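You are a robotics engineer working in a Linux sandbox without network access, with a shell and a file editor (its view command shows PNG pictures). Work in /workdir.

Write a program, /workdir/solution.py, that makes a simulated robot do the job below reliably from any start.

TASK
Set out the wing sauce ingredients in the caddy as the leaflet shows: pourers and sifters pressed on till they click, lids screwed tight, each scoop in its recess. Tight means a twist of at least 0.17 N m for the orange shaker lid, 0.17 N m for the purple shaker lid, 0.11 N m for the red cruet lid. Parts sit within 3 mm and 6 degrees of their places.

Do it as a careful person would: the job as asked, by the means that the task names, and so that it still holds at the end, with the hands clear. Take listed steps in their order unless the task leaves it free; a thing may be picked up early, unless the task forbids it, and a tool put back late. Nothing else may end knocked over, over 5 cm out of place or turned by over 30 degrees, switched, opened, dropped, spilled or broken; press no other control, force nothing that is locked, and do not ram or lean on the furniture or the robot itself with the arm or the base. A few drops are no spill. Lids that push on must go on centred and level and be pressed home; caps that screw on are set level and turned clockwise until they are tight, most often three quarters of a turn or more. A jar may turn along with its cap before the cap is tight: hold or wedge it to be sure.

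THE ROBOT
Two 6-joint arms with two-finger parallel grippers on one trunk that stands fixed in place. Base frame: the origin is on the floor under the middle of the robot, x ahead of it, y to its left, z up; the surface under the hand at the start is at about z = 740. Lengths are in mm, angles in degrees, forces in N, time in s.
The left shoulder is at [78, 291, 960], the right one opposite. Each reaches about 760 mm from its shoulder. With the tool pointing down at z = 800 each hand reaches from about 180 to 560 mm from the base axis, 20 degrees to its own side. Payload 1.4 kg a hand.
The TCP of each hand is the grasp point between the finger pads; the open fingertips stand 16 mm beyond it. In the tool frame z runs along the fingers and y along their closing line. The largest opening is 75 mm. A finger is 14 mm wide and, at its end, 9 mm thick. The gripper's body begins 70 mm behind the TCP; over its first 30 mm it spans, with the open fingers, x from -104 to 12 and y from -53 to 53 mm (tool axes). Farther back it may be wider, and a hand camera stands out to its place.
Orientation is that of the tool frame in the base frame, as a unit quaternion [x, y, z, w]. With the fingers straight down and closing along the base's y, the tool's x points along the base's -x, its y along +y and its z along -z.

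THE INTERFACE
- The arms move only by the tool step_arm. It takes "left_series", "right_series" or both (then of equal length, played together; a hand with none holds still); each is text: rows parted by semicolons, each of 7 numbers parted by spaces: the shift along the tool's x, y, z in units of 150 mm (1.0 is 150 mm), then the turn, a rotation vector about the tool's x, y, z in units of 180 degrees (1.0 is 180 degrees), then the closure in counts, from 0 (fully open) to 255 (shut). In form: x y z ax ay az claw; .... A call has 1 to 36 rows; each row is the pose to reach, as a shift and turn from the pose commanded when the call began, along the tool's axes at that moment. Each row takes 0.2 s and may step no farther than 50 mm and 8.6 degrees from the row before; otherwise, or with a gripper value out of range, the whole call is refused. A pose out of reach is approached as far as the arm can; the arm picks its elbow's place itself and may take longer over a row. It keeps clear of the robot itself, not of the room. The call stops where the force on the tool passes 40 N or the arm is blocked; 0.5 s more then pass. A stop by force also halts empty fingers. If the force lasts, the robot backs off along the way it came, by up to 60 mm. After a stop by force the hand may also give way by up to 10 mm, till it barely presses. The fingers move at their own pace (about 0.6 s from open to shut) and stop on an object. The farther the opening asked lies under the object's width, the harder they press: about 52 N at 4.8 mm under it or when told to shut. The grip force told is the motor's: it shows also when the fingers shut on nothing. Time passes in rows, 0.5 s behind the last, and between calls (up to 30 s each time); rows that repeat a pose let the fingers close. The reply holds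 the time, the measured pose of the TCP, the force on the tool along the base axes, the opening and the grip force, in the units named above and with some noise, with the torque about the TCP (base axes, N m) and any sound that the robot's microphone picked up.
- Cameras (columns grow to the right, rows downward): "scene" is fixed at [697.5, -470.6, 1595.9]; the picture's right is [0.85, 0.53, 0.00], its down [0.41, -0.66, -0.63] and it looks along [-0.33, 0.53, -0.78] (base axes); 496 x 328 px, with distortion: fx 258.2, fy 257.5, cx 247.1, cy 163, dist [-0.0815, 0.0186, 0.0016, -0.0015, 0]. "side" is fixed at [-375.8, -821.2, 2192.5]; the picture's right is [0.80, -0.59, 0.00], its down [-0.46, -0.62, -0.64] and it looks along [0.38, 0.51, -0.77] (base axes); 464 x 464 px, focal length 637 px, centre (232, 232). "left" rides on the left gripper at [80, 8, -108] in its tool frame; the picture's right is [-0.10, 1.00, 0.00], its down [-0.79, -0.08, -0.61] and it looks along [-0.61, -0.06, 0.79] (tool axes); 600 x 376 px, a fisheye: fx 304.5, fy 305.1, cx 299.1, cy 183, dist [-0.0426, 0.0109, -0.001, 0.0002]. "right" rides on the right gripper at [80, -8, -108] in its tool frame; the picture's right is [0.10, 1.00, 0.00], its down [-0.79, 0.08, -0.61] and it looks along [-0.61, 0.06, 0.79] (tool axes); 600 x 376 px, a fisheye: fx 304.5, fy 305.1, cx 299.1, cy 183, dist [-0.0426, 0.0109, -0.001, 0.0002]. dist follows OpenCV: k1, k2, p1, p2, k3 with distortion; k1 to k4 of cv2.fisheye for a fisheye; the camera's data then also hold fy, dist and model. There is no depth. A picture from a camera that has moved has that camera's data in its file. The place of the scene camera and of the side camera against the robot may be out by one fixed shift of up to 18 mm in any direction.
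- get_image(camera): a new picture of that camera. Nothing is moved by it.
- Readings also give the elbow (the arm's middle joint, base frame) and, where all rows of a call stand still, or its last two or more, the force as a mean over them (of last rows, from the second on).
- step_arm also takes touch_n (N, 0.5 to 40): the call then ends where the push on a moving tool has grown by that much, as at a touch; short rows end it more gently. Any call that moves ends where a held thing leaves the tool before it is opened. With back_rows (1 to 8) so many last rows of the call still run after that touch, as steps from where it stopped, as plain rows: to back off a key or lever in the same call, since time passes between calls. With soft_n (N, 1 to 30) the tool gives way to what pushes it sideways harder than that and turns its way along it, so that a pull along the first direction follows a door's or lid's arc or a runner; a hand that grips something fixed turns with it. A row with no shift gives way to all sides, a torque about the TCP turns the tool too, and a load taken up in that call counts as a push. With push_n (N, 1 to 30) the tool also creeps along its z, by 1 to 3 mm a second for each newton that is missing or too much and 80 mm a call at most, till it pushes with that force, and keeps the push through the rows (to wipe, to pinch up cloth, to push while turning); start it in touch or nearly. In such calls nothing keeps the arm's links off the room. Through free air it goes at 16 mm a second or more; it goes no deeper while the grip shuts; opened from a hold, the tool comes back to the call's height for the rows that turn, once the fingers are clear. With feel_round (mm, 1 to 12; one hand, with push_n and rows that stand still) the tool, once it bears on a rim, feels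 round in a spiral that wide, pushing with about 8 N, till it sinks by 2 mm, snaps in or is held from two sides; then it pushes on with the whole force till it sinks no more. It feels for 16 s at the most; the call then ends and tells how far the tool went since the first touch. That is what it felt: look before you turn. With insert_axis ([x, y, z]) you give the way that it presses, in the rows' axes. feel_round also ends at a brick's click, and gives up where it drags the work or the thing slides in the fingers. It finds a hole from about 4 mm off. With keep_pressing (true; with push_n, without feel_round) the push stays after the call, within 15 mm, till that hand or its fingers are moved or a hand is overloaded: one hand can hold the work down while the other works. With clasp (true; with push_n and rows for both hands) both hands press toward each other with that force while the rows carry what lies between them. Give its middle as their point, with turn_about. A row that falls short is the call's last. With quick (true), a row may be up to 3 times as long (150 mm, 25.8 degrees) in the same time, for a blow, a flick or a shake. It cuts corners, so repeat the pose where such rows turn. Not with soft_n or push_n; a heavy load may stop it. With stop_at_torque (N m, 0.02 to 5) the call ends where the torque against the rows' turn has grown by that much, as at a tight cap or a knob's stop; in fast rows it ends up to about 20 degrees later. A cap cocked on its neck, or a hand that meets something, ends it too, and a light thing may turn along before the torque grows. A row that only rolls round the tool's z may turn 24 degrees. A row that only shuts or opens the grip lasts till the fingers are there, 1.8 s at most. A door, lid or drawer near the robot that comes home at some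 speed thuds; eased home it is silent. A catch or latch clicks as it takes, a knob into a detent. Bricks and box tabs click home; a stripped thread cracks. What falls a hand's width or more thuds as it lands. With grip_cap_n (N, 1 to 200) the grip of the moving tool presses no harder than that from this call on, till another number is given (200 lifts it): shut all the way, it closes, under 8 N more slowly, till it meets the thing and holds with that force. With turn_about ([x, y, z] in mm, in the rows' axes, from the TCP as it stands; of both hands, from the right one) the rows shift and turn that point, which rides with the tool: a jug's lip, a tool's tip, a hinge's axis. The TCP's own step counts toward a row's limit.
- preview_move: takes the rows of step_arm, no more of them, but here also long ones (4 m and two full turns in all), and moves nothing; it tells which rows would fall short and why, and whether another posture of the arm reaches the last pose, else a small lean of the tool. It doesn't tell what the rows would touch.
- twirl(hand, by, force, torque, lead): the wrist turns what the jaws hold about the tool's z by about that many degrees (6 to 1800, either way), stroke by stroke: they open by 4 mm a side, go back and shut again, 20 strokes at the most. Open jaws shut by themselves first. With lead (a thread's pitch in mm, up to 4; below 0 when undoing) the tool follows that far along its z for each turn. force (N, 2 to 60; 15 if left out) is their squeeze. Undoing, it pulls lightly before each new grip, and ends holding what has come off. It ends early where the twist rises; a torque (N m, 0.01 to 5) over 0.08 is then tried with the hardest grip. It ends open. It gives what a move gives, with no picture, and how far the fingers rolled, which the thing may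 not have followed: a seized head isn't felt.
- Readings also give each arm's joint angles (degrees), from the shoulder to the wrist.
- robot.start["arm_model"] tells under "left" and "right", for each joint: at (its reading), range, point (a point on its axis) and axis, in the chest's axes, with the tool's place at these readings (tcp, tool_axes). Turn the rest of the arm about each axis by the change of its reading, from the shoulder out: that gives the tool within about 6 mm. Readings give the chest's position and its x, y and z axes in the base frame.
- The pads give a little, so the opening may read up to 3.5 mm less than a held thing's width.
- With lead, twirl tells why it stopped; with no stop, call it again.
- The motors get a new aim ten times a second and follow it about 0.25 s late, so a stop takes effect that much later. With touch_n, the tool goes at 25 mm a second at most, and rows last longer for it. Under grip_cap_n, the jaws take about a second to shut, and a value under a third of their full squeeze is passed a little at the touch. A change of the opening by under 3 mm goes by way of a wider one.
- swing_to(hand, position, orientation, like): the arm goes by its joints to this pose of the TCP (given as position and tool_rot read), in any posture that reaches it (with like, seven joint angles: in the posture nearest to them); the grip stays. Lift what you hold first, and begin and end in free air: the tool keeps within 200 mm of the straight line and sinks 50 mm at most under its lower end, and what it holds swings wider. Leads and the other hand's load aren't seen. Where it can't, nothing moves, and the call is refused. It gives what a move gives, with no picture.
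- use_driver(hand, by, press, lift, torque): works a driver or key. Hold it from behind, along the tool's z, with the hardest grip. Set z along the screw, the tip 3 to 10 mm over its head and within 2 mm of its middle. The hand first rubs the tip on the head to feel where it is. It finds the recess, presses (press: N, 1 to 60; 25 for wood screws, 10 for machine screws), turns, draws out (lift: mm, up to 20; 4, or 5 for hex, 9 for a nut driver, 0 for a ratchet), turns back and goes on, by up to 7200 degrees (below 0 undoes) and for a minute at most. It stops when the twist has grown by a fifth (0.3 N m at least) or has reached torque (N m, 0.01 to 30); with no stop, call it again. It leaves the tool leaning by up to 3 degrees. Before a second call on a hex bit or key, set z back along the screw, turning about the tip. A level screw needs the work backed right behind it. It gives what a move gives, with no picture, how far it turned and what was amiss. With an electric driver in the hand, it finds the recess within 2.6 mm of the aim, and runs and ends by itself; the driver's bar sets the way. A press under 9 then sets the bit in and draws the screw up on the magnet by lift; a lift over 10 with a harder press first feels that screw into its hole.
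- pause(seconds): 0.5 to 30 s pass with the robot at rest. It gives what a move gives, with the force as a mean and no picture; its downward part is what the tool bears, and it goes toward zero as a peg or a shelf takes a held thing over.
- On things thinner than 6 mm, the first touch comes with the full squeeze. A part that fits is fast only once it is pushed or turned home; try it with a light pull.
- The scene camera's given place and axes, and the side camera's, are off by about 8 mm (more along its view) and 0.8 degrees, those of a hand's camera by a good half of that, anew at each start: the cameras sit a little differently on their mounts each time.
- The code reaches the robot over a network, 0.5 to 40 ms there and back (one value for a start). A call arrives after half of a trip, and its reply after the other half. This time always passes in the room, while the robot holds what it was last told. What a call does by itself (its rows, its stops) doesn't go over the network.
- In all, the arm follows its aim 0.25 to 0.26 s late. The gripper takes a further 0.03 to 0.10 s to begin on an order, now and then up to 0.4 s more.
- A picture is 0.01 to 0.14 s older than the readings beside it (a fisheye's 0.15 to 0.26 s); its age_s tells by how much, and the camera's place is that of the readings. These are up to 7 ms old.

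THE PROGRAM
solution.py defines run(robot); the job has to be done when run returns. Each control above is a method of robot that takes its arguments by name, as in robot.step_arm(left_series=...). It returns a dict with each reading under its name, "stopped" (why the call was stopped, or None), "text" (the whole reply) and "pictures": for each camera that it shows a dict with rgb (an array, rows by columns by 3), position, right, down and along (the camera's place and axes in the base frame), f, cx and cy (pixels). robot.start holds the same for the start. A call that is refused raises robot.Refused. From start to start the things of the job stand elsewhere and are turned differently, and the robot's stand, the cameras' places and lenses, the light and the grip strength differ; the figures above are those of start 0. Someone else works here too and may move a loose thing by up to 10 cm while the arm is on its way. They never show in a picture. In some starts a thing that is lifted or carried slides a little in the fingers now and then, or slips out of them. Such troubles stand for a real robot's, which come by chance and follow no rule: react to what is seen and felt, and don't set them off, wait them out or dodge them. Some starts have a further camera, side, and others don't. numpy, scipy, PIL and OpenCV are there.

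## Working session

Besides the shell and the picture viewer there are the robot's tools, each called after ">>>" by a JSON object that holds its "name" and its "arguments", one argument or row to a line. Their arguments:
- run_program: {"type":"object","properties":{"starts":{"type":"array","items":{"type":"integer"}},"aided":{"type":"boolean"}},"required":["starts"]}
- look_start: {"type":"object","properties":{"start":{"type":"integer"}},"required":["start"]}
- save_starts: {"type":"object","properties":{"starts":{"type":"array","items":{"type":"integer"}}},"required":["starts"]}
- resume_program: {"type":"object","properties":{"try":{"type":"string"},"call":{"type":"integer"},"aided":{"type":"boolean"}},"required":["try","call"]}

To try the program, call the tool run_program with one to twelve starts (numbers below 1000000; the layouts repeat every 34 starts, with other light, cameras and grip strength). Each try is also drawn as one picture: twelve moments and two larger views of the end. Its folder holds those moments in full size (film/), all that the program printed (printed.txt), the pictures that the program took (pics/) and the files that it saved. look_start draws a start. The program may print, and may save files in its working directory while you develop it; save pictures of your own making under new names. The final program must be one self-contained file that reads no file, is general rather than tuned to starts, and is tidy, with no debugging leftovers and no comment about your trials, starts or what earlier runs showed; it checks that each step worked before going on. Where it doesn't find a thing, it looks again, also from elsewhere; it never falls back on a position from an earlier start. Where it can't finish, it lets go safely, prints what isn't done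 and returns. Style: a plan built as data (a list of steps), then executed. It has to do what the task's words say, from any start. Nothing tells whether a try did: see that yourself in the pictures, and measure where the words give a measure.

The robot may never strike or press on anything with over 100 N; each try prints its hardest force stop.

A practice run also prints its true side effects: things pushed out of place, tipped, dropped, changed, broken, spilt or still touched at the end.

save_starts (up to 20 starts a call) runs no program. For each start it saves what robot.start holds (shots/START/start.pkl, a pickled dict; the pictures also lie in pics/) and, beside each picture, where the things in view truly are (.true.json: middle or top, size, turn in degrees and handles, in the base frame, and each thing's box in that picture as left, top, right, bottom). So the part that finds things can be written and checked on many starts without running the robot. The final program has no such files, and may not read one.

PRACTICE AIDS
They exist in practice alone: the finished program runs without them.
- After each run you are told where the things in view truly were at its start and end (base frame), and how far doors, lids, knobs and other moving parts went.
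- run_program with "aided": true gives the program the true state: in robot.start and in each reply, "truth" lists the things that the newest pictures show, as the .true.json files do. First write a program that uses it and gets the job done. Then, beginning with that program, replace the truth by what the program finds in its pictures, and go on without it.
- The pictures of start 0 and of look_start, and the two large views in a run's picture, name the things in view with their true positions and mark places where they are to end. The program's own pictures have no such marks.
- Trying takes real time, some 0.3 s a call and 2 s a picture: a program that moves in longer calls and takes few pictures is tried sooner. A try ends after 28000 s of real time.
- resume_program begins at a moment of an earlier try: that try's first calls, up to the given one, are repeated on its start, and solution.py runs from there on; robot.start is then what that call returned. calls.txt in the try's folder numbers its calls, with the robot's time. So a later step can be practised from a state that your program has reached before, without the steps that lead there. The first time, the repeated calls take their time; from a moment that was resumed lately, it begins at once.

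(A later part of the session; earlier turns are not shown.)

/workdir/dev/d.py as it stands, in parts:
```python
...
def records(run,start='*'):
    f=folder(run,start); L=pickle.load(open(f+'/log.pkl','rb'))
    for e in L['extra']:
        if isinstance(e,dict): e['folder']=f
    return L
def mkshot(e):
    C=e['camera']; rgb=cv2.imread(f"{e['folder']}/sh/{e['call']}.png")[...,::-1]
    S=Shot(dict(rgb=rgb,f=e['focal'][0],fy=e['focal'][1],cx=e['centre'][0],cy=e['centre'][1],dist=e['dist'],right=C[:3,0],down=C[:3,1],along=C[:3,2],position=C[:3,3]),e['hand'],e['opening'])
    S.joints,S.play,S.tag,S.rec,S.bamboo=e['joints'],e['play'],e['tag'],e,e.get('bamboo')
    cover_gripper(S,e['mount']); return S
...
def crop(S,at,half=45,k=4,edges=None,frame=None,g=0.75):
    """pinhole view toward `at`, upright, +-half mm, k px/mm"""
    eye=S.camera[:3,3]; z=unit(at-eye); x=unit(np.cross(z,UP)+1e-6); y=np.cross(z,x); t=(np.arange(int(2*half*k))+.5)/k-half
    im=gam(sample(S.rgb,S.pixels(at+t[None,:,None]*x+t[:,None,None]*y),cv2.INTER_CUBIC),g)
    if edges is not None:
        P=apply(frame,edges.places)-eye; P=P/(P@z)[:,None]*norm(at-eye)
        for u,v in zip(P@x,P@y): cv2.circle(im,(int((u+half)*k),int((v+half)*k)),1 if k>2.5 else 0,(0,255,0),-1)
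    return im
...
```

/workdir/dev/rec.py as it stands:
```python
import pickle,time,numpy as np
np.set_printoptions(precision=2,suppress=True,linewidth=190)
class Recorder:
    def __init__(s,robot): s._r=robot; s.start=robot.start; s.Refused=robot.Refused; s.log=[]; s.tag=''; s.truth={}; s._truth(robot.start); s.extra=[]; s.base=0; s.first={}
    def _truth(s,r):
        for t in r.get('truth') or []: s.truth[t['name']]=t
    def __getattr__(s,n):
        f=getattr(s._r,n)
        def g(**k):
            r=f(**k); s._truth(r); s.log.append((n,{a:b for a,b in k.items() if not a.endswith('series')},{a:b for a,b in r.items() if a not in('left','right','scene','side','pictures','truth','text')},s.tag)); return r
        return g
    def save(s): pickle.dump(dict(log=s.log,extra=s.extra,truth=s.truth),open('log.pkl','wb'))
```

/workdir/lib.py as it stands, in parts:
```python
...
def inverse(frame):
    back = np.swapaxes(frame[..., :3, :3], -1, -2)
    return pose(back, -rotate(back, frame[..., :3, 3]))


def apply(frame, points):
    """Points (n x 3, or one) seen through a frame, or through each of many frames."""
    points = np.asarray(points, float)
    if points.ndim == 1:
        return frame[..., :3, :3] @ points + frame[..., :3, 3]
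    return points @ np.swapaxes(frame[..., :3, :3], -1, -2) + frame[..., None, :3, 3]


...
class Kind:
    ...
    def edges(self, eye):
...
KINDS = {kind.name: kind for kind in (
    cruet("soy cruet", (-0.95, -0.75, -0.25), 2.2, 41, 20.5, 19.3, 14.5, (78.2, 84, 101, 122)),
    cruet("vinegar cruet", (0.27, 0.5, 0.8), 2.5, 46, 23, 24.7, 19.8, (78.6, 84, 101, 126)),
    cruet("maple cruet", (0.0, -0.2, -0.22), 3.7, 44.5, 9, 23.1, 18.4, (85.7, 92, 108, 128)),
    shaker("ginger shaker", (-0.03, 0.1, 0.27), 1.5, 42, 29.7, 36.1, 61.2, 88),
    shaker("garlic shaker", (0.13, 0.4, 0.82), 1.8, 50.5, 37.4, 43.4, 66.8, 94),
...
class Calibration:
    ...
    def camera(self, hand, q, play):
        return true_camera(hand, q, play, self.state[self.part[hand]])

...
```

```bash
cd /workdir && grep -v "^CK\|caddy sup" runs/030_start0/printed.txt | awk '$1+0>=925 || ($1+0==0 && NR>560)' | grep -v "see hts\|Trace\|File\|\^\^" | sed -n 1,215p | cut -c1-175 | grep -v "NO sup 0.00"; grep twists runs/030_start0/printed.txt
```

```text
931    caddy --
931   approach off [-0.6 -1.2  8.9 -0.5  0.4 -0.5] push -0.0 heard '' stop None [29. 26.] true [444.9  75.1   3. ] yaw 29 tilt 4
932   descend off [-0.5 -0.3  8.1 -0.2  0.3 -0.3] push 6.1 heard '' stop None  true [444.9  75.1   2. ] yaw 29 tilt 3
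934   let_go off [-0.3 -0.4  8.2 -0.2  0.1 -0.2] push 0.5 heard '' stop None  true [447.   75.1   0. ] yaw 26 tilt 0
935 STEP set_in half teaspoon scoop False 127 calls cpu 19
935 take ts right
938    see ts ok sup 0.77 seen 1.00 ch [-1.1 -1.7  1.5 -2.2 -0.8  4.1] lean 2.1 err [0.2 3.3 1.5]
943    see ts ok sup 0.71 seen 1.00 ch [-0.   0.4 -0.7  1.   0.3 -0.7] lean 1.1 err [0.  3.7 0.8]
948   closed off [-1.8 -0.9 -1.3] opening 26.5 / 27.5 F [ 0.1 -0.1  0.6]
950    see ts ok sup 0.72 seen 0.88 ch [ 0.3  0.1  0.2  0.  -0.1  1.3] lean 1.1 err [0.  3.8 1.3]
951   taken stance [ 295. -171.  804.   36.   36.] open 26.5 in hand [ 8.8 -0.4 23. ] F [-0.4  0.  -0.6] true [329.8 -69.9  39. ] yaw 19 tilt 0
954    see ts ok sup 0.74 seen 0.87 ch [ 0.1 -0.4  0.1  0.1 -0.  -0.1] lean 0.7 err [0.  2.  1.8]
957    see ts ok sup 0.78 seen 0.74 ch [ 0.1 -0.2  0.   0.   0.  -0.1] lean 0.5 err [0.5 1.2 0.6]
962   approach off [-0.1 -0.3  9.4 -0.   0.   0. ] push 0.1 heard '' stop None [-10.  37.] true [62.1 -3.5 21. ] yaw -3 tilt 1
964   descend off [-1.5  0.7  5.1  0.3  0.4  0. ] push 0.6 heard '' stop None  true [61.1 -2.5 17. ] yaw -3 tilt 1
964   STIR (4, 2.0)
966   descend off [-2.1  2.1  3.7  0.3  0.2 -0.1] push 1.4 heard '' stop None  true [61.8 -1.6 17. ] yaw -4 tilt 3
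966   STIR (6, 2.0)
968   descend off [ 1.   0.5  1.9  0.3 -0.2 -0.2] push 3.0 heard '' stop None  true [63.9 -3.6 16. ] yaw -4 tilt 5
970   let_go off [-1.5  1.4  4.1  0.5  0.3 -0. ] push 0.7 heard '' stop None  true [63.9 -3.6 16. ] yaw -4 tilt 3
973    see ts ok sup 0.85 seen 0.70 ch [ 1.6 -1.2  2.4 -4.2 -0.7 -1.7] lean 4.2 err [ 0.8  0.5 -1.6]
973   left True [ 1.6 -1.2  2.4 -4.2 -0.7 -1.8] true [63.9 -3.6 16. ] yaw -4 tilt 3 seat [63.1 -1.8 12. ]
973 STEP set_in teaspoon scoop True 38 calls cpu 7
973 take TB left
976 take TB left
978 take TB left
980 take TB left
982 take TB left
984 take TB left
986 STEP set_in tablespoon scoop False 13 calls cpu 27
986 take ginger left
989    see ginger ok sup 0.73 seen 0.79 ch [ 1.  -0.1 -0.8 -0.   0.  -0.1] lean 0.4 err [ 2.7  1.8 -4.2]
993    see ginger ok sup 0.72 seen 0.75 ch [-0.1  0.2  0.2 -0.  -0.  -0.1] lean 0.5 err [ 2.6  1.9 -4. ]
995   closed off [ 2.1 -2.7  2. ] opening 33.7 / 36.1 F [-0.1  0.2  2. ]
997    see ginger ok sup 0.65 seen 0.69 ch [ 0.8  0.1  0.6 -0.1  0.3  2. ] lean 0.6 err [ 1.6  0.9 -3.1]
998   taken stance [446. 162. 874. -42.  20.] open 33.7 in hand [32.3 -0.8 87.1] F [-0.1  0.2 -1.6] true [-2.3 74.  44. ] yaw 4 tilt 1
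1001    see ginger ok sup 0.63 seen 0.88 ch [-0.3  0.4  0.1  0.2  0.1  0.3] lean 0.1 err [ 2.5  1.7 -3.6]
1004    see ginger ok sup 0.62 seen 0.82 ch [ 0.1 -0.   0.1  0.   0.   0.2] lean 0.1 err [ 3.6  1.2 -2.9]
1010   approach off [ 0.  -0.5 27.7 -0.1 -0.1  0.1] push 0.1 heard '' stop None [-44.  21.] true [-7.3 71.9 41. ] yaw 2 tilt 1
1013   descend off [-0.1 -0.6 20.2 -0.  -0.1 -0.1] push 4.9 heard '' stop None  true [-7.3 71.9 34. ] yaw 2 tilt 1
1013   STIR (4, 2.0)
1015   descend off [-0.4 -0.  20.   0.2 -0.1 -0.1] push 5.2 heard '' stop None  true [-7.3 71.9 34. ] yaw 2 tilt 1
1015   STIR (6, 2.0)
1017   descend off [-0.6  0.1 20.   0.1  0.   0.1] push 4.5 heard '' stop None  true [-7.3 71.9 34. ] yaw 2 tilt 1
1019   let_go off [-0.5 -0.7 19.7 -0.2  0.1 -0.2] push 0.2 heard '' stop None  true [11.7 73.2 20. ] yaw 3 tilt 30
1022    see ginger NO sup 0.30 seen 0.82 ch [0. 0. 0. 0. 0. 0.] lean 0.0 err [-14.6   1.  -10. ]
1022   left False [ 0.  0.  0.  0.  0. -0.] true [11.7 73.2 20. ] yaw 3 tilt 30 seat [-2.9 74.2 10. ]
1022 STEP set_in ginger shaker True 36 calls cpu 7
1022 take maple left
1025    caddy --
1025    see maple ok sup 0.79 seen 0.93 ch [ 0.4  1.4 -1.5 -0.1 -0.  -0.6] lean 0.1 err [-1.1 -1.4 -1.5]
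1031    see maple ok sup 0.77 seen 1.00 ch [ 0.3 -0.3  0.  -0.1  0.   0. ] lean 0.1 err [-1.1 -1.  -1.5]
1034   closed off [-0.7  0.2 -1.2] opening 22.1 / 23.1 F [-0.8 -0.   0.2]
1036    see maple ok sup 0.75 seen 0.81 ch [ 0.  -0.7 -0.  -0.   0.1 -0. ] lean 0.2 err [-1.3 -0.7 -1.5]
1037   taken stance [514. 507. 906. -16.  20.] open 22.1 in hand [ 38.   -0.4 120.5] F [-0.2 -0.2 -3.1] true [-346.5  143.    40. ] yaw 150 tilt 1
1040    caddy --
1040    caddy --
1040   approach off [-3.9 -4.2 60.9 -0.6  0.5 -0.3] push 1.0 heard '' stop None [-16.  20.] true [132.8  67.3  71. ] yaw 89 tilt 1
1044    caddy --
1044    caddy --
1044   approach off [-2.2  0.1 55.9 -0.2  0.6  0. ] push 0.9 heard '' stop None [-16.  19.] true [127.8  70.2  66. ] yaw 90 tilt 1
1048    caddy --
1048    caddy --
1048   approach off [-1.7  1.2 60.2 -0.   0.4 -0.2] push 1.0 heard '' stop None [-17.  19.] true [125.8  70.2  71. ] yaw 90 tilt 0
1052    see maple ok sup 0.66 seen 0.80 ch [ 0.2  0.2 -0.1  0.  -0.   0. ] lean 0.4 err [-0.7  1.5 -0.9]
1055    see maple ok sup 0.70 seen 0.80 ch [ 0.   0.1 -0.   0.  -0.   0. ] lean 0.0 err [-1.   2.2 -1.2]
1060   approach off [ 0.2  0.1 28.4 -0.  -0.  -0. ] push 0.2 heard '' stop None [74. 19.] true [129.8  71.3  39. ] yaw 180 tilt 0
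1068   descend off [ 0.  -1.6 -1.6 -0.4  0.1  0. ] push 4.7 heard '' stop None  true [129.8  72.3  10. ] yaw 180 tilt 0
1070   let_go off [ 0.  -0.2 -2.2 -0.  -0.1  0. ] push 0.3 heard '' stop None  true [129.8  72.3  10. ] yaw 180 tilt 0
1073    see maple ok sup 0.73 seen 0.87 ch [-0.   0.5 -0.1 -0.1 -0.   0.1] lean 0.1 err [-0.6  1.4 -0.1]
1073   left True [-0.   0.5 -0.1 -0.1 -0.   0.1] true [129.8  72.3  10. ] yaw 180 tilt 0 seat [129.1  74.2  10. ]
1073 STEP set_in maple cruet True 51 calls cpu 16
1073 take blue left
1076    see blue ok sup 0.81 seen 0.81 ch [-0.4 -1.  -1.7  0.  -0.   0. ] lean 0.0 err [ 1.2  0.3 -1.2]
1080    see blue ok sup 0.81 seen 0.81 ch [-0.  -0.3  0.9  0.  -0.   0. ] lean 0.0 err [ 1.1  0.6 -0.2]
1083   closed off [-0.1 -0.1 -1.6] opening 23.9 / 26.0 F [-0.4  0.5  0.5]
1085    see blue ok sup 0.78 seen 0.58 ch [-0.1  0.2 -0.1 -0.   0.  -0. ] lean 0.1 err [ 1.4  1.4 -1. ]
1086   taken stance [326.  81. 810. -55.  10.] open 23.9 in hand [ 1.5 -0.2 17.9] F [-0.4 -0.  -0.5] true [ 82.8 -44.6  53.5] yaw -46 tilt 0
1089    see blue ok sup 0.64 seen 0.72 ch [-0.4  0.1 -0.4  0.   0.1 -0. ] lean 0.1 err [-0.3  0.  -1. ]
1089    see soy ok sup 0.73 seen 0.87 ch [ 0.8 -0.3  0.1  0.   0.1  0. ] lean 0.1 err [-0.2 -1.   0.1]
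1092    see blue ok sup 0.62 seen 0.72 ch [-0.2  0.1 -0.3  0.   0.  -0. ] lean 0.1 err [ 0.1  0.3 -1. ]
1092    see soy ok sup 0.77 seen 0.69 ch [ 0.1 -0.1  0.   0.   0.   0. ] lean 0.1 err [-0.1 -1.   0.1]
1098   approach off [-0.7 -0.2 14.3  0.1  0.1  0. ] push 0.1 heard '' stop None [ 1. 10.] true [-126.3   72.8  136.5] yaw 48 tilt 0
1103   descend off [-1.5  0.7 -0.9  0.2  0.4  0.2] push 3.4 heard '' stop None  true [-125.3   73.8  122.5] yaw 48 tilt 0
1109   press off [-0.5  0.3 -1.6  0.   0.1  0. ] push -1.4 heard 'snap' stop None  true [-125.3   73.8  121.5] yaw 48 tilt 0
1111   let_go off [ 1.3 -0.5 -2.1 -0.  -0.1  0. ] push 0.1 heard 'snap' stop None  true [-125.3   73.8  121.5] yaw 48 tilt 0
1114    see blue ok sup 0.74 seen 0.87 ch [-1.4  0.1 -3.6 -0.7 -0.1  0. ] lean 0.7 err [-0.4  1.3 -3.6]
1114   left True [-1.4  0.1 -3.6 -0.7 -0.1  0. ] true [-125.3   73.8  121.5] yaw 48 tilt 0 seat [-125.4   73.8  121.5]
1114 STEP press_on blue pourer True 41 calls cpu 7
1114 take yellow right
1118    see yellow ok sup 0.74 seen 1.00 ch [-1.9 -0.2  0.5  0.  -0.   0. ] lean 0.0 err [-0.9  3.2  0.5]
1123    see yellow ok sup 0.79 seen 1.00 ch [-0.1 -0.2 -0.   0.1 -0.  -0. ] lean 0.1 err [-0.7  3.2  0.5]
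1125   closed off [-0.4  0.3 -1.8] opening 33.2 / 35.1 F [-0.7  0.2  0.4]
1127    see yellow ok sup 0.78 seen 0.67 ch [-0.1 -0.4  0.8  1.6 -0.7  0. ] lean 1.8 err [-0.6  3.2  1.5]
1128   taken stance [ 517. -315.  790.   72.   37.] open 33.2 in hand [ 5.7 -0.  15.6] F [ 0.3  0.1 -0.4] true [472.4 154.3  33. ] yaw -28 tilt 0
1131    see yellow ok sup 0.86 seen 0.67 ch [ 0.1  0.7 -0.3 -0.1  0.  -0. ] lean 0.3 err [-0.8  0.2  0.3]
1131    see ginger NO sup 0.29 seen 0.68 ch [0. 0. 0. 0. 0. 0.] lean 0.0 err [-14.6   1.  -10. ]
1134    see yellow ok sup 0.82 seen 0.67 ch [-0.1  0.2 -0.1 -0.1  0.  -0. ] lean 0.7 err [-0.9  0.6  0.2]
1134    see ginger NO sup 0.30 seen 0.48 ch [0. 0. 0. 0. 0. 0.] lean 0.0 err [-14.6   1.  -10. ]
1140   approach off [-0.8  0.3  9.   0.1  0.1  0.1] push 0.4 heard '' stop None [14. 35.] true [ -4.3  71.9 102. ] yaw -33 tilt 2
1141   descend off [-0.7  0.5  8.4  0.1  0.1  0.1] push 0.1 heard '' stop None  true [ -4.3  71.9 101. ] yaw -33 tilt 2
1141   STIR (4, 2.0)
1143   descend off [-2.3  0.9  3.9  0.3  0.3  0.2] push 2.5 heard '' stop None  true [-6.2 68.9 97. ] yaw -33 tilt 2
1143   STIR (6, 2.0)
1145   descend off [-1.7  0.7  3.9  0.4  0.   0. ] push 1.2 heard '' stop None  true [-6.2 69.9 97. ] yaw -33 tilt 2
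1149    see yellow ok sup 0.79 seen 0.67 ch [ 0.1  0.2 -0.1 -0.   0.  -0. ] lean 0.4 err [-1.5  0.6  0.8]
1149    see ginger NO sup 0.28 seen 0.66 ch [0. 0. 0. 0. 0. 0.] lean 0.0 err [-14.6   1.  -10. ]
1152    see yellow ok sup 0.78 seen 0.67 ch [-0.   0.1 -0.1 -0.   0.  -0. ] lean 0.6 err [-1.2  0.6  0.5]
1152    see ginger NO sup 0.31 seen 0.42 ch [0. 0. 0. 0. 0. 0.] lean 0.0 err [-14.6   1.  -10. ]
1156   approach off [ 0.2  0.1 10.2 -0.2 -0.  -0.2] push 0.3 heard '' stop None [19. 35.] true [ -2.3  74.  103. ] yaw -29 tilt 2
1159   descend off [ 2.4  3.3  3.9  1.  -0.9  0.1] push 1.6 heard '' stop None  true [-6.3 74.9 97. ] yaw -29 tilt 1
1159   STIR (4, 2.0)
1161   descend off [ 1.5  3.6  3.6  1.  -0.6  0.3] push 1.8 heard '' stop None  true [-6.3 73.9 97. ] yaw -28 tilt 1
1161   STIR (6, 2.0)
1163   descend off [ 1.4  3.3  3.7  0.8 -0.5  0.1] push 2.4 heard '' stop None  true [-6.3 73.9 97. ] yaw -29 tilt 1
1167    see yellow ok sup 0.84 seen 0.69 ch [ 0.8  1.5 -1.  -1.6  0.3 -0. ] lean 2.7 err [-2.1  1.6 -0.9]
1167    see ginger NO sup 0.27 seen 0.82 ch [0. 0. 0. 0. 0. 0.] lean 0.0 err [-13.6   1.  -10. ]
1170    see yellow ok sup 0.80 seen 0.69 ch [ 0.1  0.3 -0.1  0.2  0.1 -0. ] lean 0.2 err [-2.6  2.3 -1. ]
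1170    see ginger NO sup 0.29 seen 0.63 ch [0. 0. 0. 0. 0. 0.] lean 0.0 err [-13.6   1.  -10. ]
1176   approach off [-0.1  1.1 10.   0.4 -0.  -0.1] push -0.4 heard '' stop None [ 3. 37.] true [ -1.3  73.  104. ] yaw -44 tilt 1
1177   descend off [ 0.   1.2  9.2  0.3 -0.2  0.2] push 1.0 heard '' stop None  true [ -2.3  73.  103. ] yaw -44 tilt 1
1177   STIR (4, 2.0)
1179   descend off [-2.   2.6  3.7  0.6  0.3  0.3] push 0.3 heard '' stop None  true [-5.2 69.9 98. ] yaw -43 tilt 1
1179   STIR (6, 2.0)
1181   descend off [-1.4  4.   3.5  0.9  0.2  0.6] push 2.1 heard '' stop None  true [-6.2 70.9 97. ] yaw -43 tilt 1
1185    see yellow ok sup 0.83 seen 0.69 ch [-0.2 -0.2  0.2  0.1  0.1 -0. ] lean 0.2 err [-2.9  1.4 -0.5]
1185    see ginger NO sup 0.30 seen 0.63 ch [0. 0. 0. 0. 0. 0.] lean 0.0 err [-13.6   1.  -10. ]
1188    see yellow ok sup 0.82 seen 0.69 ch [ 0.  -0.1  0.   0.  -0.  -0. ] lean 0.3 err [-3.3  0.7 -0.9]
1188    see ginger NO sup 0.28 seen 0.44 ch [0. 0. 0. 0. 0. 0.] lean 0.0 err [-13.6   1.  -10. ]
1189   approach off [ 0.4  0.   9.8  0.  -0.1 -0. ] push 1.1 heard '' stop None [19. 37.] true [ -1.3  73.  103. ] yaw -29 tilt 1
1190   descend off [ 1.   1.   9.2  0.3 -0.3  0.1] push 1.9 heard '' stop None  true [ -2.3  74.  103. ] yaw -29 tilt 1
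1190   STIR (4, 2.0)
1192   descend off [-2.5  2.1  3.1  0.6  0.5  0.5] push 1.4 heard '' stop None  true [-5.2 67.9 97. ] yaw -28 tilt 1
1192   STIR (6, 2.0)
1194   descend off [-0.9  3.3  3.1  1.1 -0.   0.3] push 2.2 heard '' stop None  true [-6.2 68.9 97. ] yaw -29 tilt 1
1201   press off [-1.5  2.4 -0.5  0.2 -0.   0.2] push 0.6 heard '' stop None  true [-5.2 68.9 94. ] yaw -33 tilt 19
1205    see yellow NO sup 0.44 seen 0.78 ch [0. 0. 0. 0. 0. 0.] lean 1.1 err [-3.1  0.9 -1.2]
1205    see ginger NO sup 0.30 seen 0.64 ch [0. 0. 0. 0. 0. 0.] lean 0.0 err [-13.6   1.  -10. ]
1208    see yellow NO sup 0.34 seen 0.88 ch [0. 0. 0. 0. 0. 0.] lean 0.1 err [-2.7  1.4 -0.6]
1208    see ginger NO sup 0.29 seen 0.45 ch [0. 0. 0. 0. 0. 0.] lean 0.0 err [-13.6   1.  -10. ]
1211   approach off [ 0.1 -0.   9.  -0.1 -0.  -0.1] push 0.2 heard '' stop None [19. 37.] true [ -0.3  73.  102. ] yaw -34 tilt 19
1213   descend off [ 0.   1.   5.3  0.1 -0.  -0. ] push 0.5 heard '' stop None  true [-1.3 73.  99. ] yaw -34 tilt 19
1213   STIR (4, 2.0)
1215   descend off [ 0.6  2.2  4.6  0.6 -0.3  0. ] push 1.0 heard '' stop None  true [-2.3 75.  99. ] yaw -34 tilt 18
1215   STIR (6, 2.0)
1217   descend off [ 1.4  1.8  4.8  0.5 -0.4 -0.2] push 0.3 heard '' stop None  true [-1.3 75.  99. ] yaw -34 tilt 19
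1221    see yellow ok sup 0.52 seen 0.72 ch [-1.1 -2.8 -2.9 -2.6  1.1 -0. ] lean 3.1 err [ 0.1  0.  -3.5]
1221    see ginger NO sup 0.29 seen 0.79 ch [0. 0. 0. 0. 0. 0.] lean 0.0 err [-13.6   1.  -10. ]
1224    see yellow ok sup 0.90 seen 0.58 ch [ -1.3  -5.3   6.9 -15.2   6.2   0. ] lean 16.9 err [ 4.4 -2.7  3.3]
1224    see ginger NO sup 0.28 seen 0.76 ch [0. 0. 0. 0. 0. 0.] lean 0.0 err [-13.6   1.  -10. ]
1229   approach off [ 0.3  0.5 10.   0.1 -0.2  0. ] push 0.2 heard '' stop None [ 3. 56.] true [ -8.3  76.9 101. ] yaw -48 tilt 0
1231   descend off [ 0.6  1.4  5.3  0.4 -0.3  0. ] push 0.9 heard '' stop None  true [-9.3 76.8 97. ] yaw -48 tilt 1
1231   STIR (4, 2.0)
1233   descend off [-1.1  2.6  4.3  0.5  0.2  0.6] push 0.6 heard '' stop None  true [-10.3  75.8  96. ] yaw -48 tilt 1
1233   STIR (6, 2.0)
1235   descend off [-0.8  3.4  1.2  0.7 -0.1  0.6] push 0.9 heard '' stop None  true [-13.3  74.8  93. ] yaw -48 tilt 1
1240   press off [-4.   2.8 -0.8  0.4  0.5  0.7] push 0.7 heard '' stop None  true [-13.2  70.8  91. ] yaw -47 tilt 1
1245    see yellow ok sup 0.60 seen 0.62 ch [ 0.1 -1.2 -0.7  0.  -0.1  0. ] lean 0.7 err [ 5.  -3.4  0.5]
1248    caddy --
1248    see yellow ok sup 0.78 seen 0.67 ch [ 1.5  1.8 -0.3  2.1 -1.2 -0. ] lean 2.2 err [4.9 0.5 0.7]
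1248   approach off [ 1.8  2.4 10.7  1.9 -1.2 -0.1] push 0.4 heard '' stop None [-16.  56.] true [-16.2 -44.3  28. ] yaw -57 tilt 0
1251   descend off [-0.4  3.3  0.7  0.9  0.   0. ] push 1.2 heard '' stop None  true [-18.2 -44.3  18. ] yaw -57 tilt 2
1253   let_go off [-0.2  2.6  1.2  0.4 -0.1 -0.1] push -0.1 heard '' stop None  true [-17.2 -44.3  18. ] yaw -57 tilt 0
1254 STEP press_on yellow sifter False 140 calls cpu 21
1254 take red right
1257    caddy --
1257    see red ok sup 0.87 seen 1.00 ch [-0.1 -2.9  2.4  0.  -0.  -0. ] lean 0.0 
1261    see red ok sup 0.89 seen 1.00 ch [-0.  -0.3  0.3  0.  -0.  -0. ] lean 0.0 
1265   closed off [-1.1  0.  -0.2] opening 29.1 / 29.4 F [-0.6  0.2 -0.1]
1267    see red ok sup 0.90 seen 0.63 ch [-0.  -0.6 -0.2  0.1 -0.  -0. ] lean 0.2 
1268   taken stance [ 463. -241.  803.   72.   20.] open 29.1 in hand [ 4.8 -0.1 21.1] F [-0.1  0.3 -0. ] no truth
1271    see red ok sup 0.92 seen 0.63 ch [-0.   0.  -0.1  0.  -0.   0. ] lean 0.1 
1271    see maple ok sup 0.78 seen 0.87 ch [-0.1  0.1 -0.  -0.   0.  -0. ] lean 0.0 err [-0.6  1.3 -0. ]
1274    see red ok sup 0.90 seen 0.63 ch [ 0.  0. -0.  0. -0.  0.] lean 0.6 
1274    see maple ok sup 0.69 seen 0.64 ch [-0. -0. -0.  0. -0. -0.] lean 0.0 err [-0.6  1.3 -0. ]
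1278   approach off [-0.4  0.  13.5  0.1  0.1 -0. ] push -0.2 heard '' stop None [-2. 20.] no truth
1280   descend off [-0.3  1.5 11.   0.7 -0.   0.1] push 4.2 heard '' stop None  no truth
1280   STIR (4, 2.0)
1282   descend off [-0.6  1.2 11.1  0.6  0.  -0. ] push 2.0 heard '' stop None  no truth
1282   STIR (6, 2.0)
1284   descend off [-1.   0.7 11.   0.4  0.1  0. ] push 1.8 heard '' stop None  no truth
red cruet lid: it does not go in
1288    see red ok sup 0.93 seen 0.63 ch [-0.   0.  -0.1  0.  -0.   0. ] lean 0.5 
1288    see maple ok sup 0.76 seen 0.87 ch [ 0.3  0.1  0.  -0.   0.  -0. ] lean 0.0 err [-0.9  1.3  0. ]
1291    see red ok sup 0.92 seen 0.63 ch [ 0.  0. -0.  0. -0.  0.] lean 0.2 
1291    see maple ok sup 0.71 seen 0.68 ch [-0.3 -0.1 -0.   0.  -0.  -0.1] lean 0.0 err [-0.7  1.4 -0. ]
1292   approach off [-0.3 -0.6 13.6 -0.2 -0.1 -0. ] push -0.2 heard '' stop None [-2. 19.] no truth
1294   descend off [-0.3  1.1 11.   0.5 -0.1  0.2] push 5.1 heard '' stop None  no truth
1294   STIR (4, 2.0)
1296   descend off [-0.6  1.3 11.1  0.4  0.1  0.2] push 2.6 heard '' stop None  no truth
1296   STIR (6, 2.0)
1298   descend off [-0.  -3.   0.9 -0.5 -0.2  0. ] push 2.5 heard '' stop None  no truth
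1300   let_go off [ 0.6 -1.4  1.  -0.2 -0.4 -0. ] push 0.1 heard '' stop None  no truth
1303    see red ok sup 0.82 seen 1.00 ch [-0.1 -1.2 -0.2  0.  -0.  -0. ] lean 0.0 
1303   left True [-0.1 -1.2 -0.2  0.  -0.   0. ] no truth seat [129.1  73.7 128.5]
1307    see red ok sup 0.87 seen 1.00 ch [-0.3 -0.7  0.3  0.  -0.  -0. ] lean 0.0 
1311    see red ok sup 0.90 seen 1.00 ch [-0.1  0.1  0.4 -0.  -0.   0. ] lean 0.0 
1313   closed off [ 0.1 -0.4 -0.2] opening 29.2 / 29.4 F [-0. -0. -0.]
1397   twists 12:0.06 4:0.01 -4:0.04 -12:0.02 -20:0.00 -28:0.03 -36:0.02 -43:0.01 -52:0.05 -60:0.02 -67:0.04 -76:0.04 -84:0.02 -92:-0.01 -100:0.04 12:0.02 4:0.02 -4:-0.02 -12:
1397 STEP screw_on red cruet lid True 143 calls cpu 11
1397 take hts right
1408   closed off [-0.9  0.1 -0.4] opening 12.9 / 12.5 F [-0.2  0.   0.1]
1411   taken stance [ 368. -318.  801.   28.   10.] open 12.9 in hand [-73.3   0.2  36.5] F [ 0.1  0.2 -0.5] true [446.   74.1  35. ] yaw 26 tilt 0
1417    caddy --
1417   approach off [-0.8 -1.6  9.9 -0.1  0.4  0. ] push 0.3 heard '' stop None [29.  9.] true [446.   73.1   8. ] yaw 26 tilt 2
1420   descend off [ 0.4  0.7  1.6  0.2 -0.1 -0. ] push 4.3 heard '' stop None  true [446.   75.1   0. ] yaw 26 tilt 2
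1422   let_go off [ 0.7  0.3  2.  -0.1 -0.1  0.1] push 0.5 heard '' stop None  true [447.   75.1   0. ] yaw 26 tilt 0
1423 take hts right
1433   closed off [ 0.   0.5 -0.7] opening 12.6 / 12.5 F [ 0.3 -0.   0.1]
1436   taken stance [ 370. -316.  798.   27.   10.] open 12.6 in hand [-72.3   0.   35.7] F [-0.2  0.1 -0.5] true [445.7  74.4  34. ] yaw 25 tilt 0
1442    caddy --
1442   approach off [-1.5 -0.9  9.8 -0.4  0.9 -0.3] push 0.2 heard '' stop None [29. 10.] true [444.3  74.8   8. ] yaw 27 tilt 2
1445   descend off [ 0.  -0.2  1.8 -0.1 -0.1 -0. ] push 3.4 heard '' stop None  true [444.3  74.8   0. ] yaw 27 tilt 3
1447   let_go off [-0.4 -0.3  2.  -0.1  0.1  0. ] push 0.1 heard '' stop None  true [444.3  74.8   0. ] yaw 27 tilt 0
1448 take hts right
775   twists 20:0.03 11:-0.01 4:0.03 -4:0.05 -12:0.06 -21:0.05 -28:0.06 -36:0.02 -44:0.01 -52:0.03 -60:0.01 -68:0.03 -76:0.05 -84:0.02 -93:0.03 20:0.04 12:0.06 4:0.05 -4:0.04 -12:0.07 -20:-0.01 -28:0.04 -36:0.05 -44:0.03 -52:0.06 -60:0.02 -68:0.04 -76:0.04 -84:0.06 -92:0.05 20:0.03 12:0.07 4:0.03 -4:0.06 -12:0.07 -20:0.03 -28:0.05 -36:0.04 -44:0.08 -52:0.08 -60:0.02 -68:0.06 -76:0.02 -84:0.06 -92:0.07 20:0.04 12:0.08 4:0.05 -4:0.04 -12:0.04 -20:0.02 -28:0.04 -36:0.05 -44:0.08 -51:0.15 -53:0.18 -55:0.16 -57:0.20 -59:0.27 -61:0.30 -62:0.29 -65:0.30 -67:0.32 -69:0.26 -69:0.62 true [62.7 73.1 91. ] yaw 0 tilt 0
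1397   twists 12:0.06 4:0.01 -4:0.04 -12:0.02 -20:0.00 -28:0.03 -36:0.02 -43:0.01 -52:0.05 -60:0.02 -67:0.04 -76:0.04 -84:0.02 -92:-0.01 -100:0.04 12:0.02 4:0.02 -4:-0.02 -12:0.03 -20:0.04 -28:0.00 -36:0.02 -44:0.03 -52:0.09 -54:0.00 -56:0.00 -64:0.01 -72:0.02 -80:0.05 -88:0.01 -96:0.06 -100:0.03 12:0.02 4:-0.02 -4:0.02 -12:0.04 -20:0.07 -28:0.03 -36:0.02 -43:0.07 -52:0.03 -60:0.02 -68:-0.01 -76:0.03 -84:0.03 -92:0.04 -100:0.05 12:-0.01 4:-0.01 -4:0.04 -12:0.04 -20:0.01 -28:0.02 -36:0.04 -43:0.04 -51:0.06 -59:0.09 -61:0.11 -63:0.13 -65:0.14 -67:0.16 -69:0.15 -71:0.22 -73:0.17 -74:0.18 -76:0.25 -78:0.23 -80:0.30 no truth
```

```bash
cd /workdir && ls -la --time-style=full-iso runs/029_start*/{solution.py,printed.txt,film.png} runs/028_start*/{solution.py,printed.txt} | cut -c24- | awk '{print $4,$6}'; tail -1 runs/029_start1/calls.txt
```

```text
12:44:07.617695963 runs/028_start0/printed.txt
12:40:59.977592497 runs/028_start0/solution.py
12:45:16.743521855 runs/028_start32/printed.txt
12:40:59.387762565 runs/028_start32/solution.py
12:43:55.469695545 runs/028_start4/printed.txt
12:41:00.751152480 runs/028_start4/solution.py
00:00:00.000000000 runs/029_start1/film.png
12:54:11.731591597 runs/029_start1/printed.txt
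12:51:03.961514368 runs/029_start1/solution.py
00:00:00.000000000 runs/029_start19/film.png
12:54:01.511896920 runs/029_start19/printed.txt
12:51:01.399914182 runs/029_start19/solution.py
00:00:00.000000000 runs/029_start20/film.png
12:53:34.276613932 runs/029_start20/printed.txt
12:50:16.348179617 runs/029_start20/solution.py
00:00:00.000000000 runs/029_start26/film.png
12:54:17.027257952 runs/029_start26/printed.txt
12:51:03.869172441 runs/029_start26/solution.py
00:00:00.000000000 runs/029_start29/film.png
12:53:32.828424911 runs/029_start29/printed.txt
12:50:14.325383271 runs/029_start29/solution.py
00:00:00.000000000 runs/029_start3/film.png
12:53:20.857994444 runs/029_start3/printed.txt
12:50:11.269124734 runs/029_start3/solution.py
00:00:00.000000000 runs/029_start33/film.png
12:53:58.876395403 runs/029_start33/printed.txt
12:50:59.011473890 runs/029_start33/solution.py
00:00:00.000000000 runs/029_start8/film.png
12:53:48.165715972 runs/029_start8/printed.txt
12:50:16.940239916 runs/029_start8/solution.py
68 126.2 s get_image
```

```bash
cd /workdir && cat tools/mont.py | head -20; cat dev/bundle.py; cat >> dev/d.py <<'E'
def recs(run,start='*'): return {e['call']:e for e in records(run,start)['extra'] if isinstance(e,dict)}
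def showfit(e,name,half=40,k=4,both=True,g=0.6):
    S=mkshot(e); f=[x for x in e['fits'] if x[0]==name][-1]; F=S.camera@f[1]; K=KINDS[name]
    at=apply(F,[0,-35 if K.family=='scoop' else 0,K.top*(0.6 if K.family=='bottle' else .5)]); E=K.edges(inverse(f[1])[:3,3])
    a=crop(S,at,half,k,None,None,g); b=crop(S,at,half,k,E,F,g); cv2.putText(b,f"{e['call']} {f[2]:.2f}",(4,14),0,.5,(255,255,0),1)
    return [a,b] if both else [b]
def save(ims,cols,name='a'):
    h,w=ims[0].shape[:2]; ims=[cv2.resize(i,(w,h)) for i in ims]; ims+=[np.zeros_like(ims[0])]*(-len(ims)%cols)
    cv2.imwrite(f'/workdir/view/{name}.png',np.vstack([np.hstack(ims[i:i+cols]) for i in range(0,len(ims),cols)])[...,::-1])
E
./py <<'E'
R=recs(30); ims=[]
for c in (442,448,455,463,1085,1114): ims+=showfit(R[c],'blue pourer',32,5)
save(ims,4,'a'); ims=[]
for c in (183,199,213,221): ims+=showfit(R[c],'ginger shaker',55,3.6)
save(ims,4,'b')
E
```

```text
import cv2,numpy as np
def mont(ims,out,cols=3,scale=1,labels=None,bgr=False):
    L=[]
    for i,im in enumerate(ims):
        im=np.ascontiguousarray(im if bgr else im[...,::-1])
        if scale!=1: im=cv2.resize(im,None,fx=scale,fy=scale,interpolation=cv2.INTER_CUBIC if scale>1 else cv2.INTER_AREA)
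        cv2.putText(im,str(labels[i] if labels is not None else i),(3,16),0,0.55,(0,255,255),1,cv2.LINE_AA); L.append(im)
    H=max(x.shape[0] for x in L); W=max(x.shape[1] for x in L)
    L=[np.pad(x,((0,H-x.shape[0]),(0,W-x.shape[1]),(0,0))) for x in L]
    while len(L)%cols: L.append(L[0]*0)
    cv2.imwrite(out,np.vstack([np.hstack(L[i:i+cols]) for i in range(0,len(L),cols)]))
from d import *
def bundle(groups,model,p,free,sig_pose,sig_view,iters=8,hidden=None,psig=3,verbose=True):
    """groups: list of [frame(world), [shots]]; shared params p; per-group pose (prior sig_pose), per-view error (sig_view)"""
    G0=[g[0].copy() for g in groups]; sig_pose=np.array(sig_pose,float); sig_view=np.array(sig_view,float); p0=dict(p); n=len(free); out=[]
    for it in range(iters):
        N=n+6*len(groups); H=np.zeros((N,N)); g=np.zeros(N); H[:n,:n]=np.eye(n)/psig**2; g[:n]=[(p0[k]-p[k])/psig**2 for k in free]; out=[]
        for gi,(W,V) in enumerate(groups):
            ix=np.r_[np.arange(n),n+6*gi+np.arange(6)]; H[ix[n:],ix[n:]]+=1/sig_pose**2; g[ix[n:]]-=twist(inverse(G0[gi])@W)/sig_pose**2
            for S in V:
                e0=inverse(S.camera)@W; hid=hidden(S) if hidden else None
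                f=locate(S,lambda eye:model(p,eye),e0,np.hypot(sig_view,sig_pose*(.6 if it==0 else .2 if it==1 else 0)),hid); out.append((S,f))
                if f.support<0.35 or f.seen<0.25: continue
                eye=inverse(f.frame)[:3,3]; e=model(p,eye); uv,nrm,mot=edge_pixels(S,e,f.frame); o,st=nearest_edges(S,uv,nrm,e.step,3 if it<iters//2 else 2); J=[]
                for k in free:
                    e2=model({**p,k:p[k]+1e-3},eye); J.append(((S.project(apply(f.frame,e2.places))-uv)*nrm).sum(1)/1e-3 if len(e2)==len(e) else 0*o)
                J=np.array(J).reshape(n,len(o)).T; J[np.abs(J)>20]=0; B=np.einsum('nd,ndk->nk',nrm,mot)
                w=2*e.weight*(st/(st+.06))**2/(1+(o/(1.5 if it<iters//2 else .7))**2)*(sample(S.clear,uv,0)>0)
                if hid: w=w*~hid(apply(f.frame,e.places))
                r=o+B@twist(inverse(e0)@f.frame); X=np.hstack([J,B]); A=np.linalg.inv(B.T@(B*w[:,None])+np.diag(1/sig_view**2)); XB=X.T@(B*w[:,None])
                H[np.ix_(ix,ix)]+=X.T@(X*w[:,None])-XB@A@XB.T; g[ix]+=X.T@(w*r)-XB@A@(B.T@(w*r))
        d=np.linalg.solve(H,g)
        for k,dv in zip(free,d): p[k]+=float(np.clip(dv,-3,3))
        for gi,grp in enumerate(groups): grp[0]=grp[0]@from_twist(d[n+6*gi:n+6*gi+6])
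    sd=np.sqrt(np.diag(np.linalg.inv(H)))
    if verbose: print({k:f'{p[k]:.2f}±{s:.2f}' for k,s in zip(free,sd)},'sup',np.array([f.support for S,f in out]))
    return out
```

View /workdir/view/a.png

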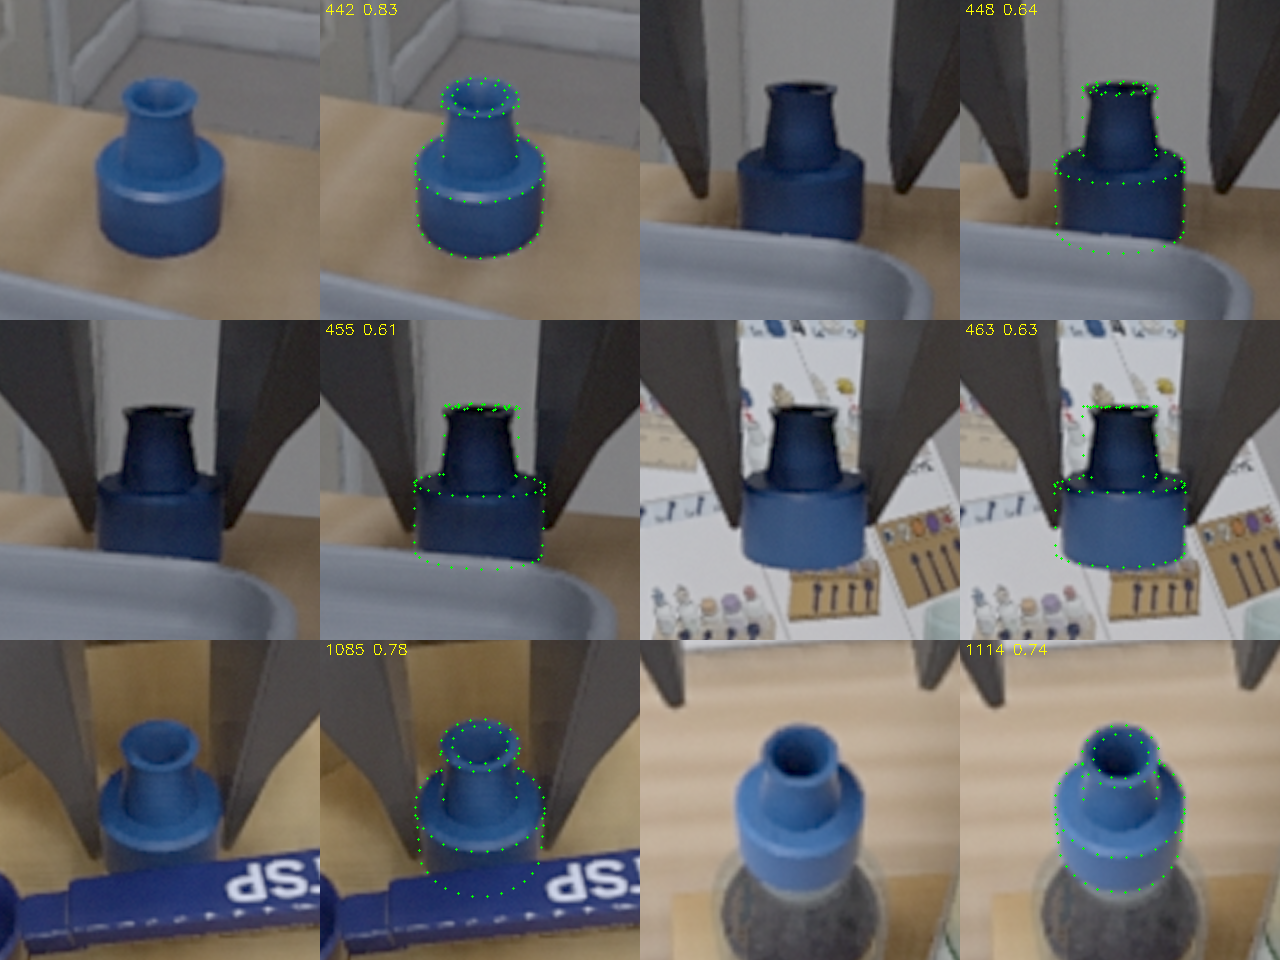

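View /workdir/view/b.png

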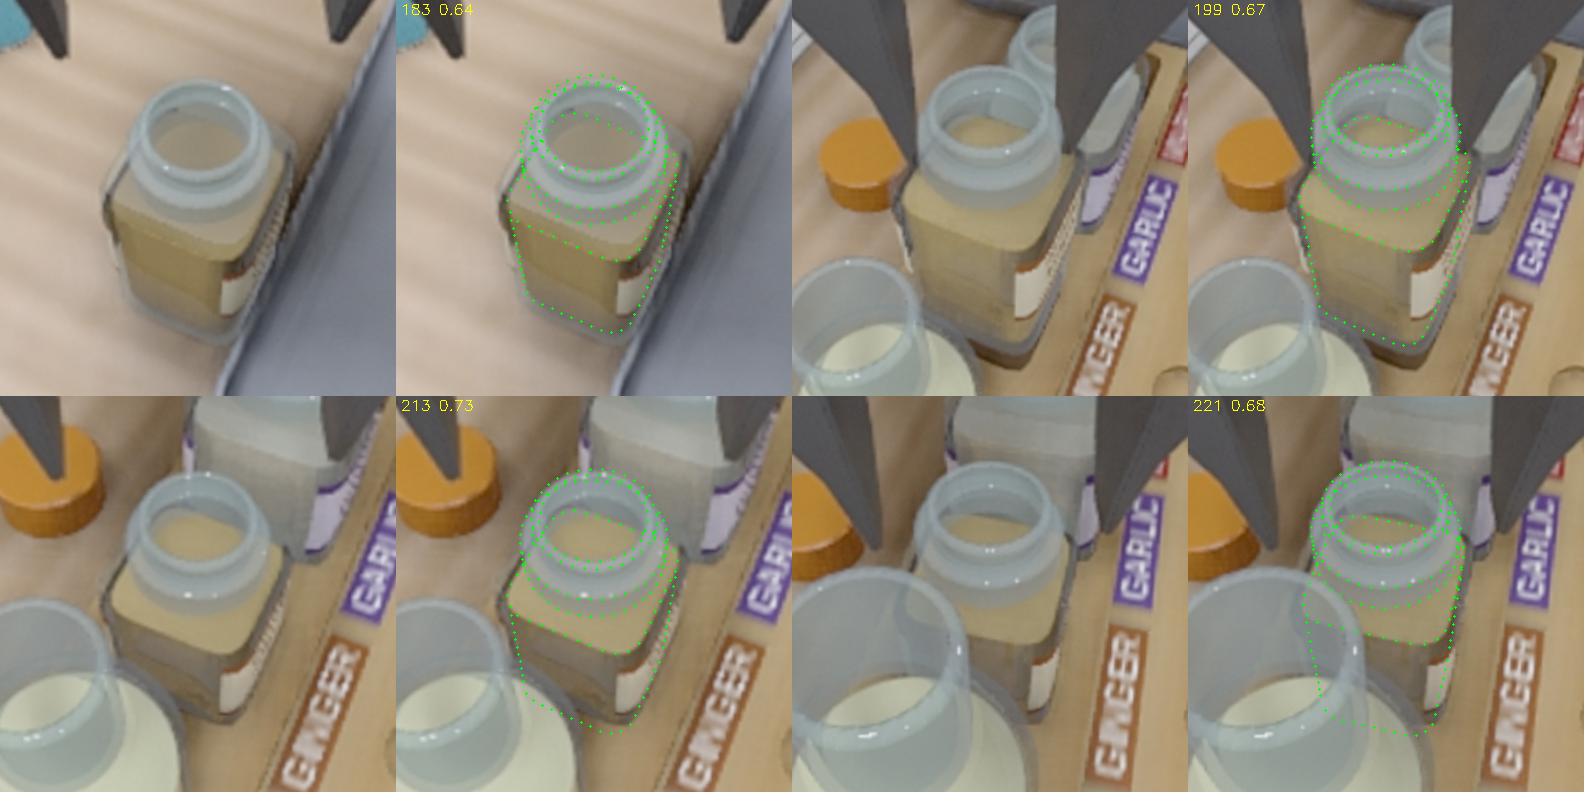

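```bash
cd /workdir && ./py <<'E'
R=recs(30); ims=[]
for c,n in ((577,'beige pourer'),(591,'beige pourer'),(618,'white sifter'),(631,'white sifter'),(1123,'yellow sifter'),(1134,'yellow sifter'),(1261,'red cruet lid'),(1274,'red cruet lid')): ims+=showfit(R[c],n,30,5)
save(ims,4,'a'); ims=[]
for c,n in ((812,'half teaspoon scoop'),(821,'half teaspoon scoop'),(825,'half teaspoon scoop'),(828,'half teaspoon scoop'),(957,'teaspoon scoop'),(794,'half tablespoon scoop')): ims+=showfit(R[c],n,65,3)
save(ims,4,'b')
E
```

```text
(no output)
```

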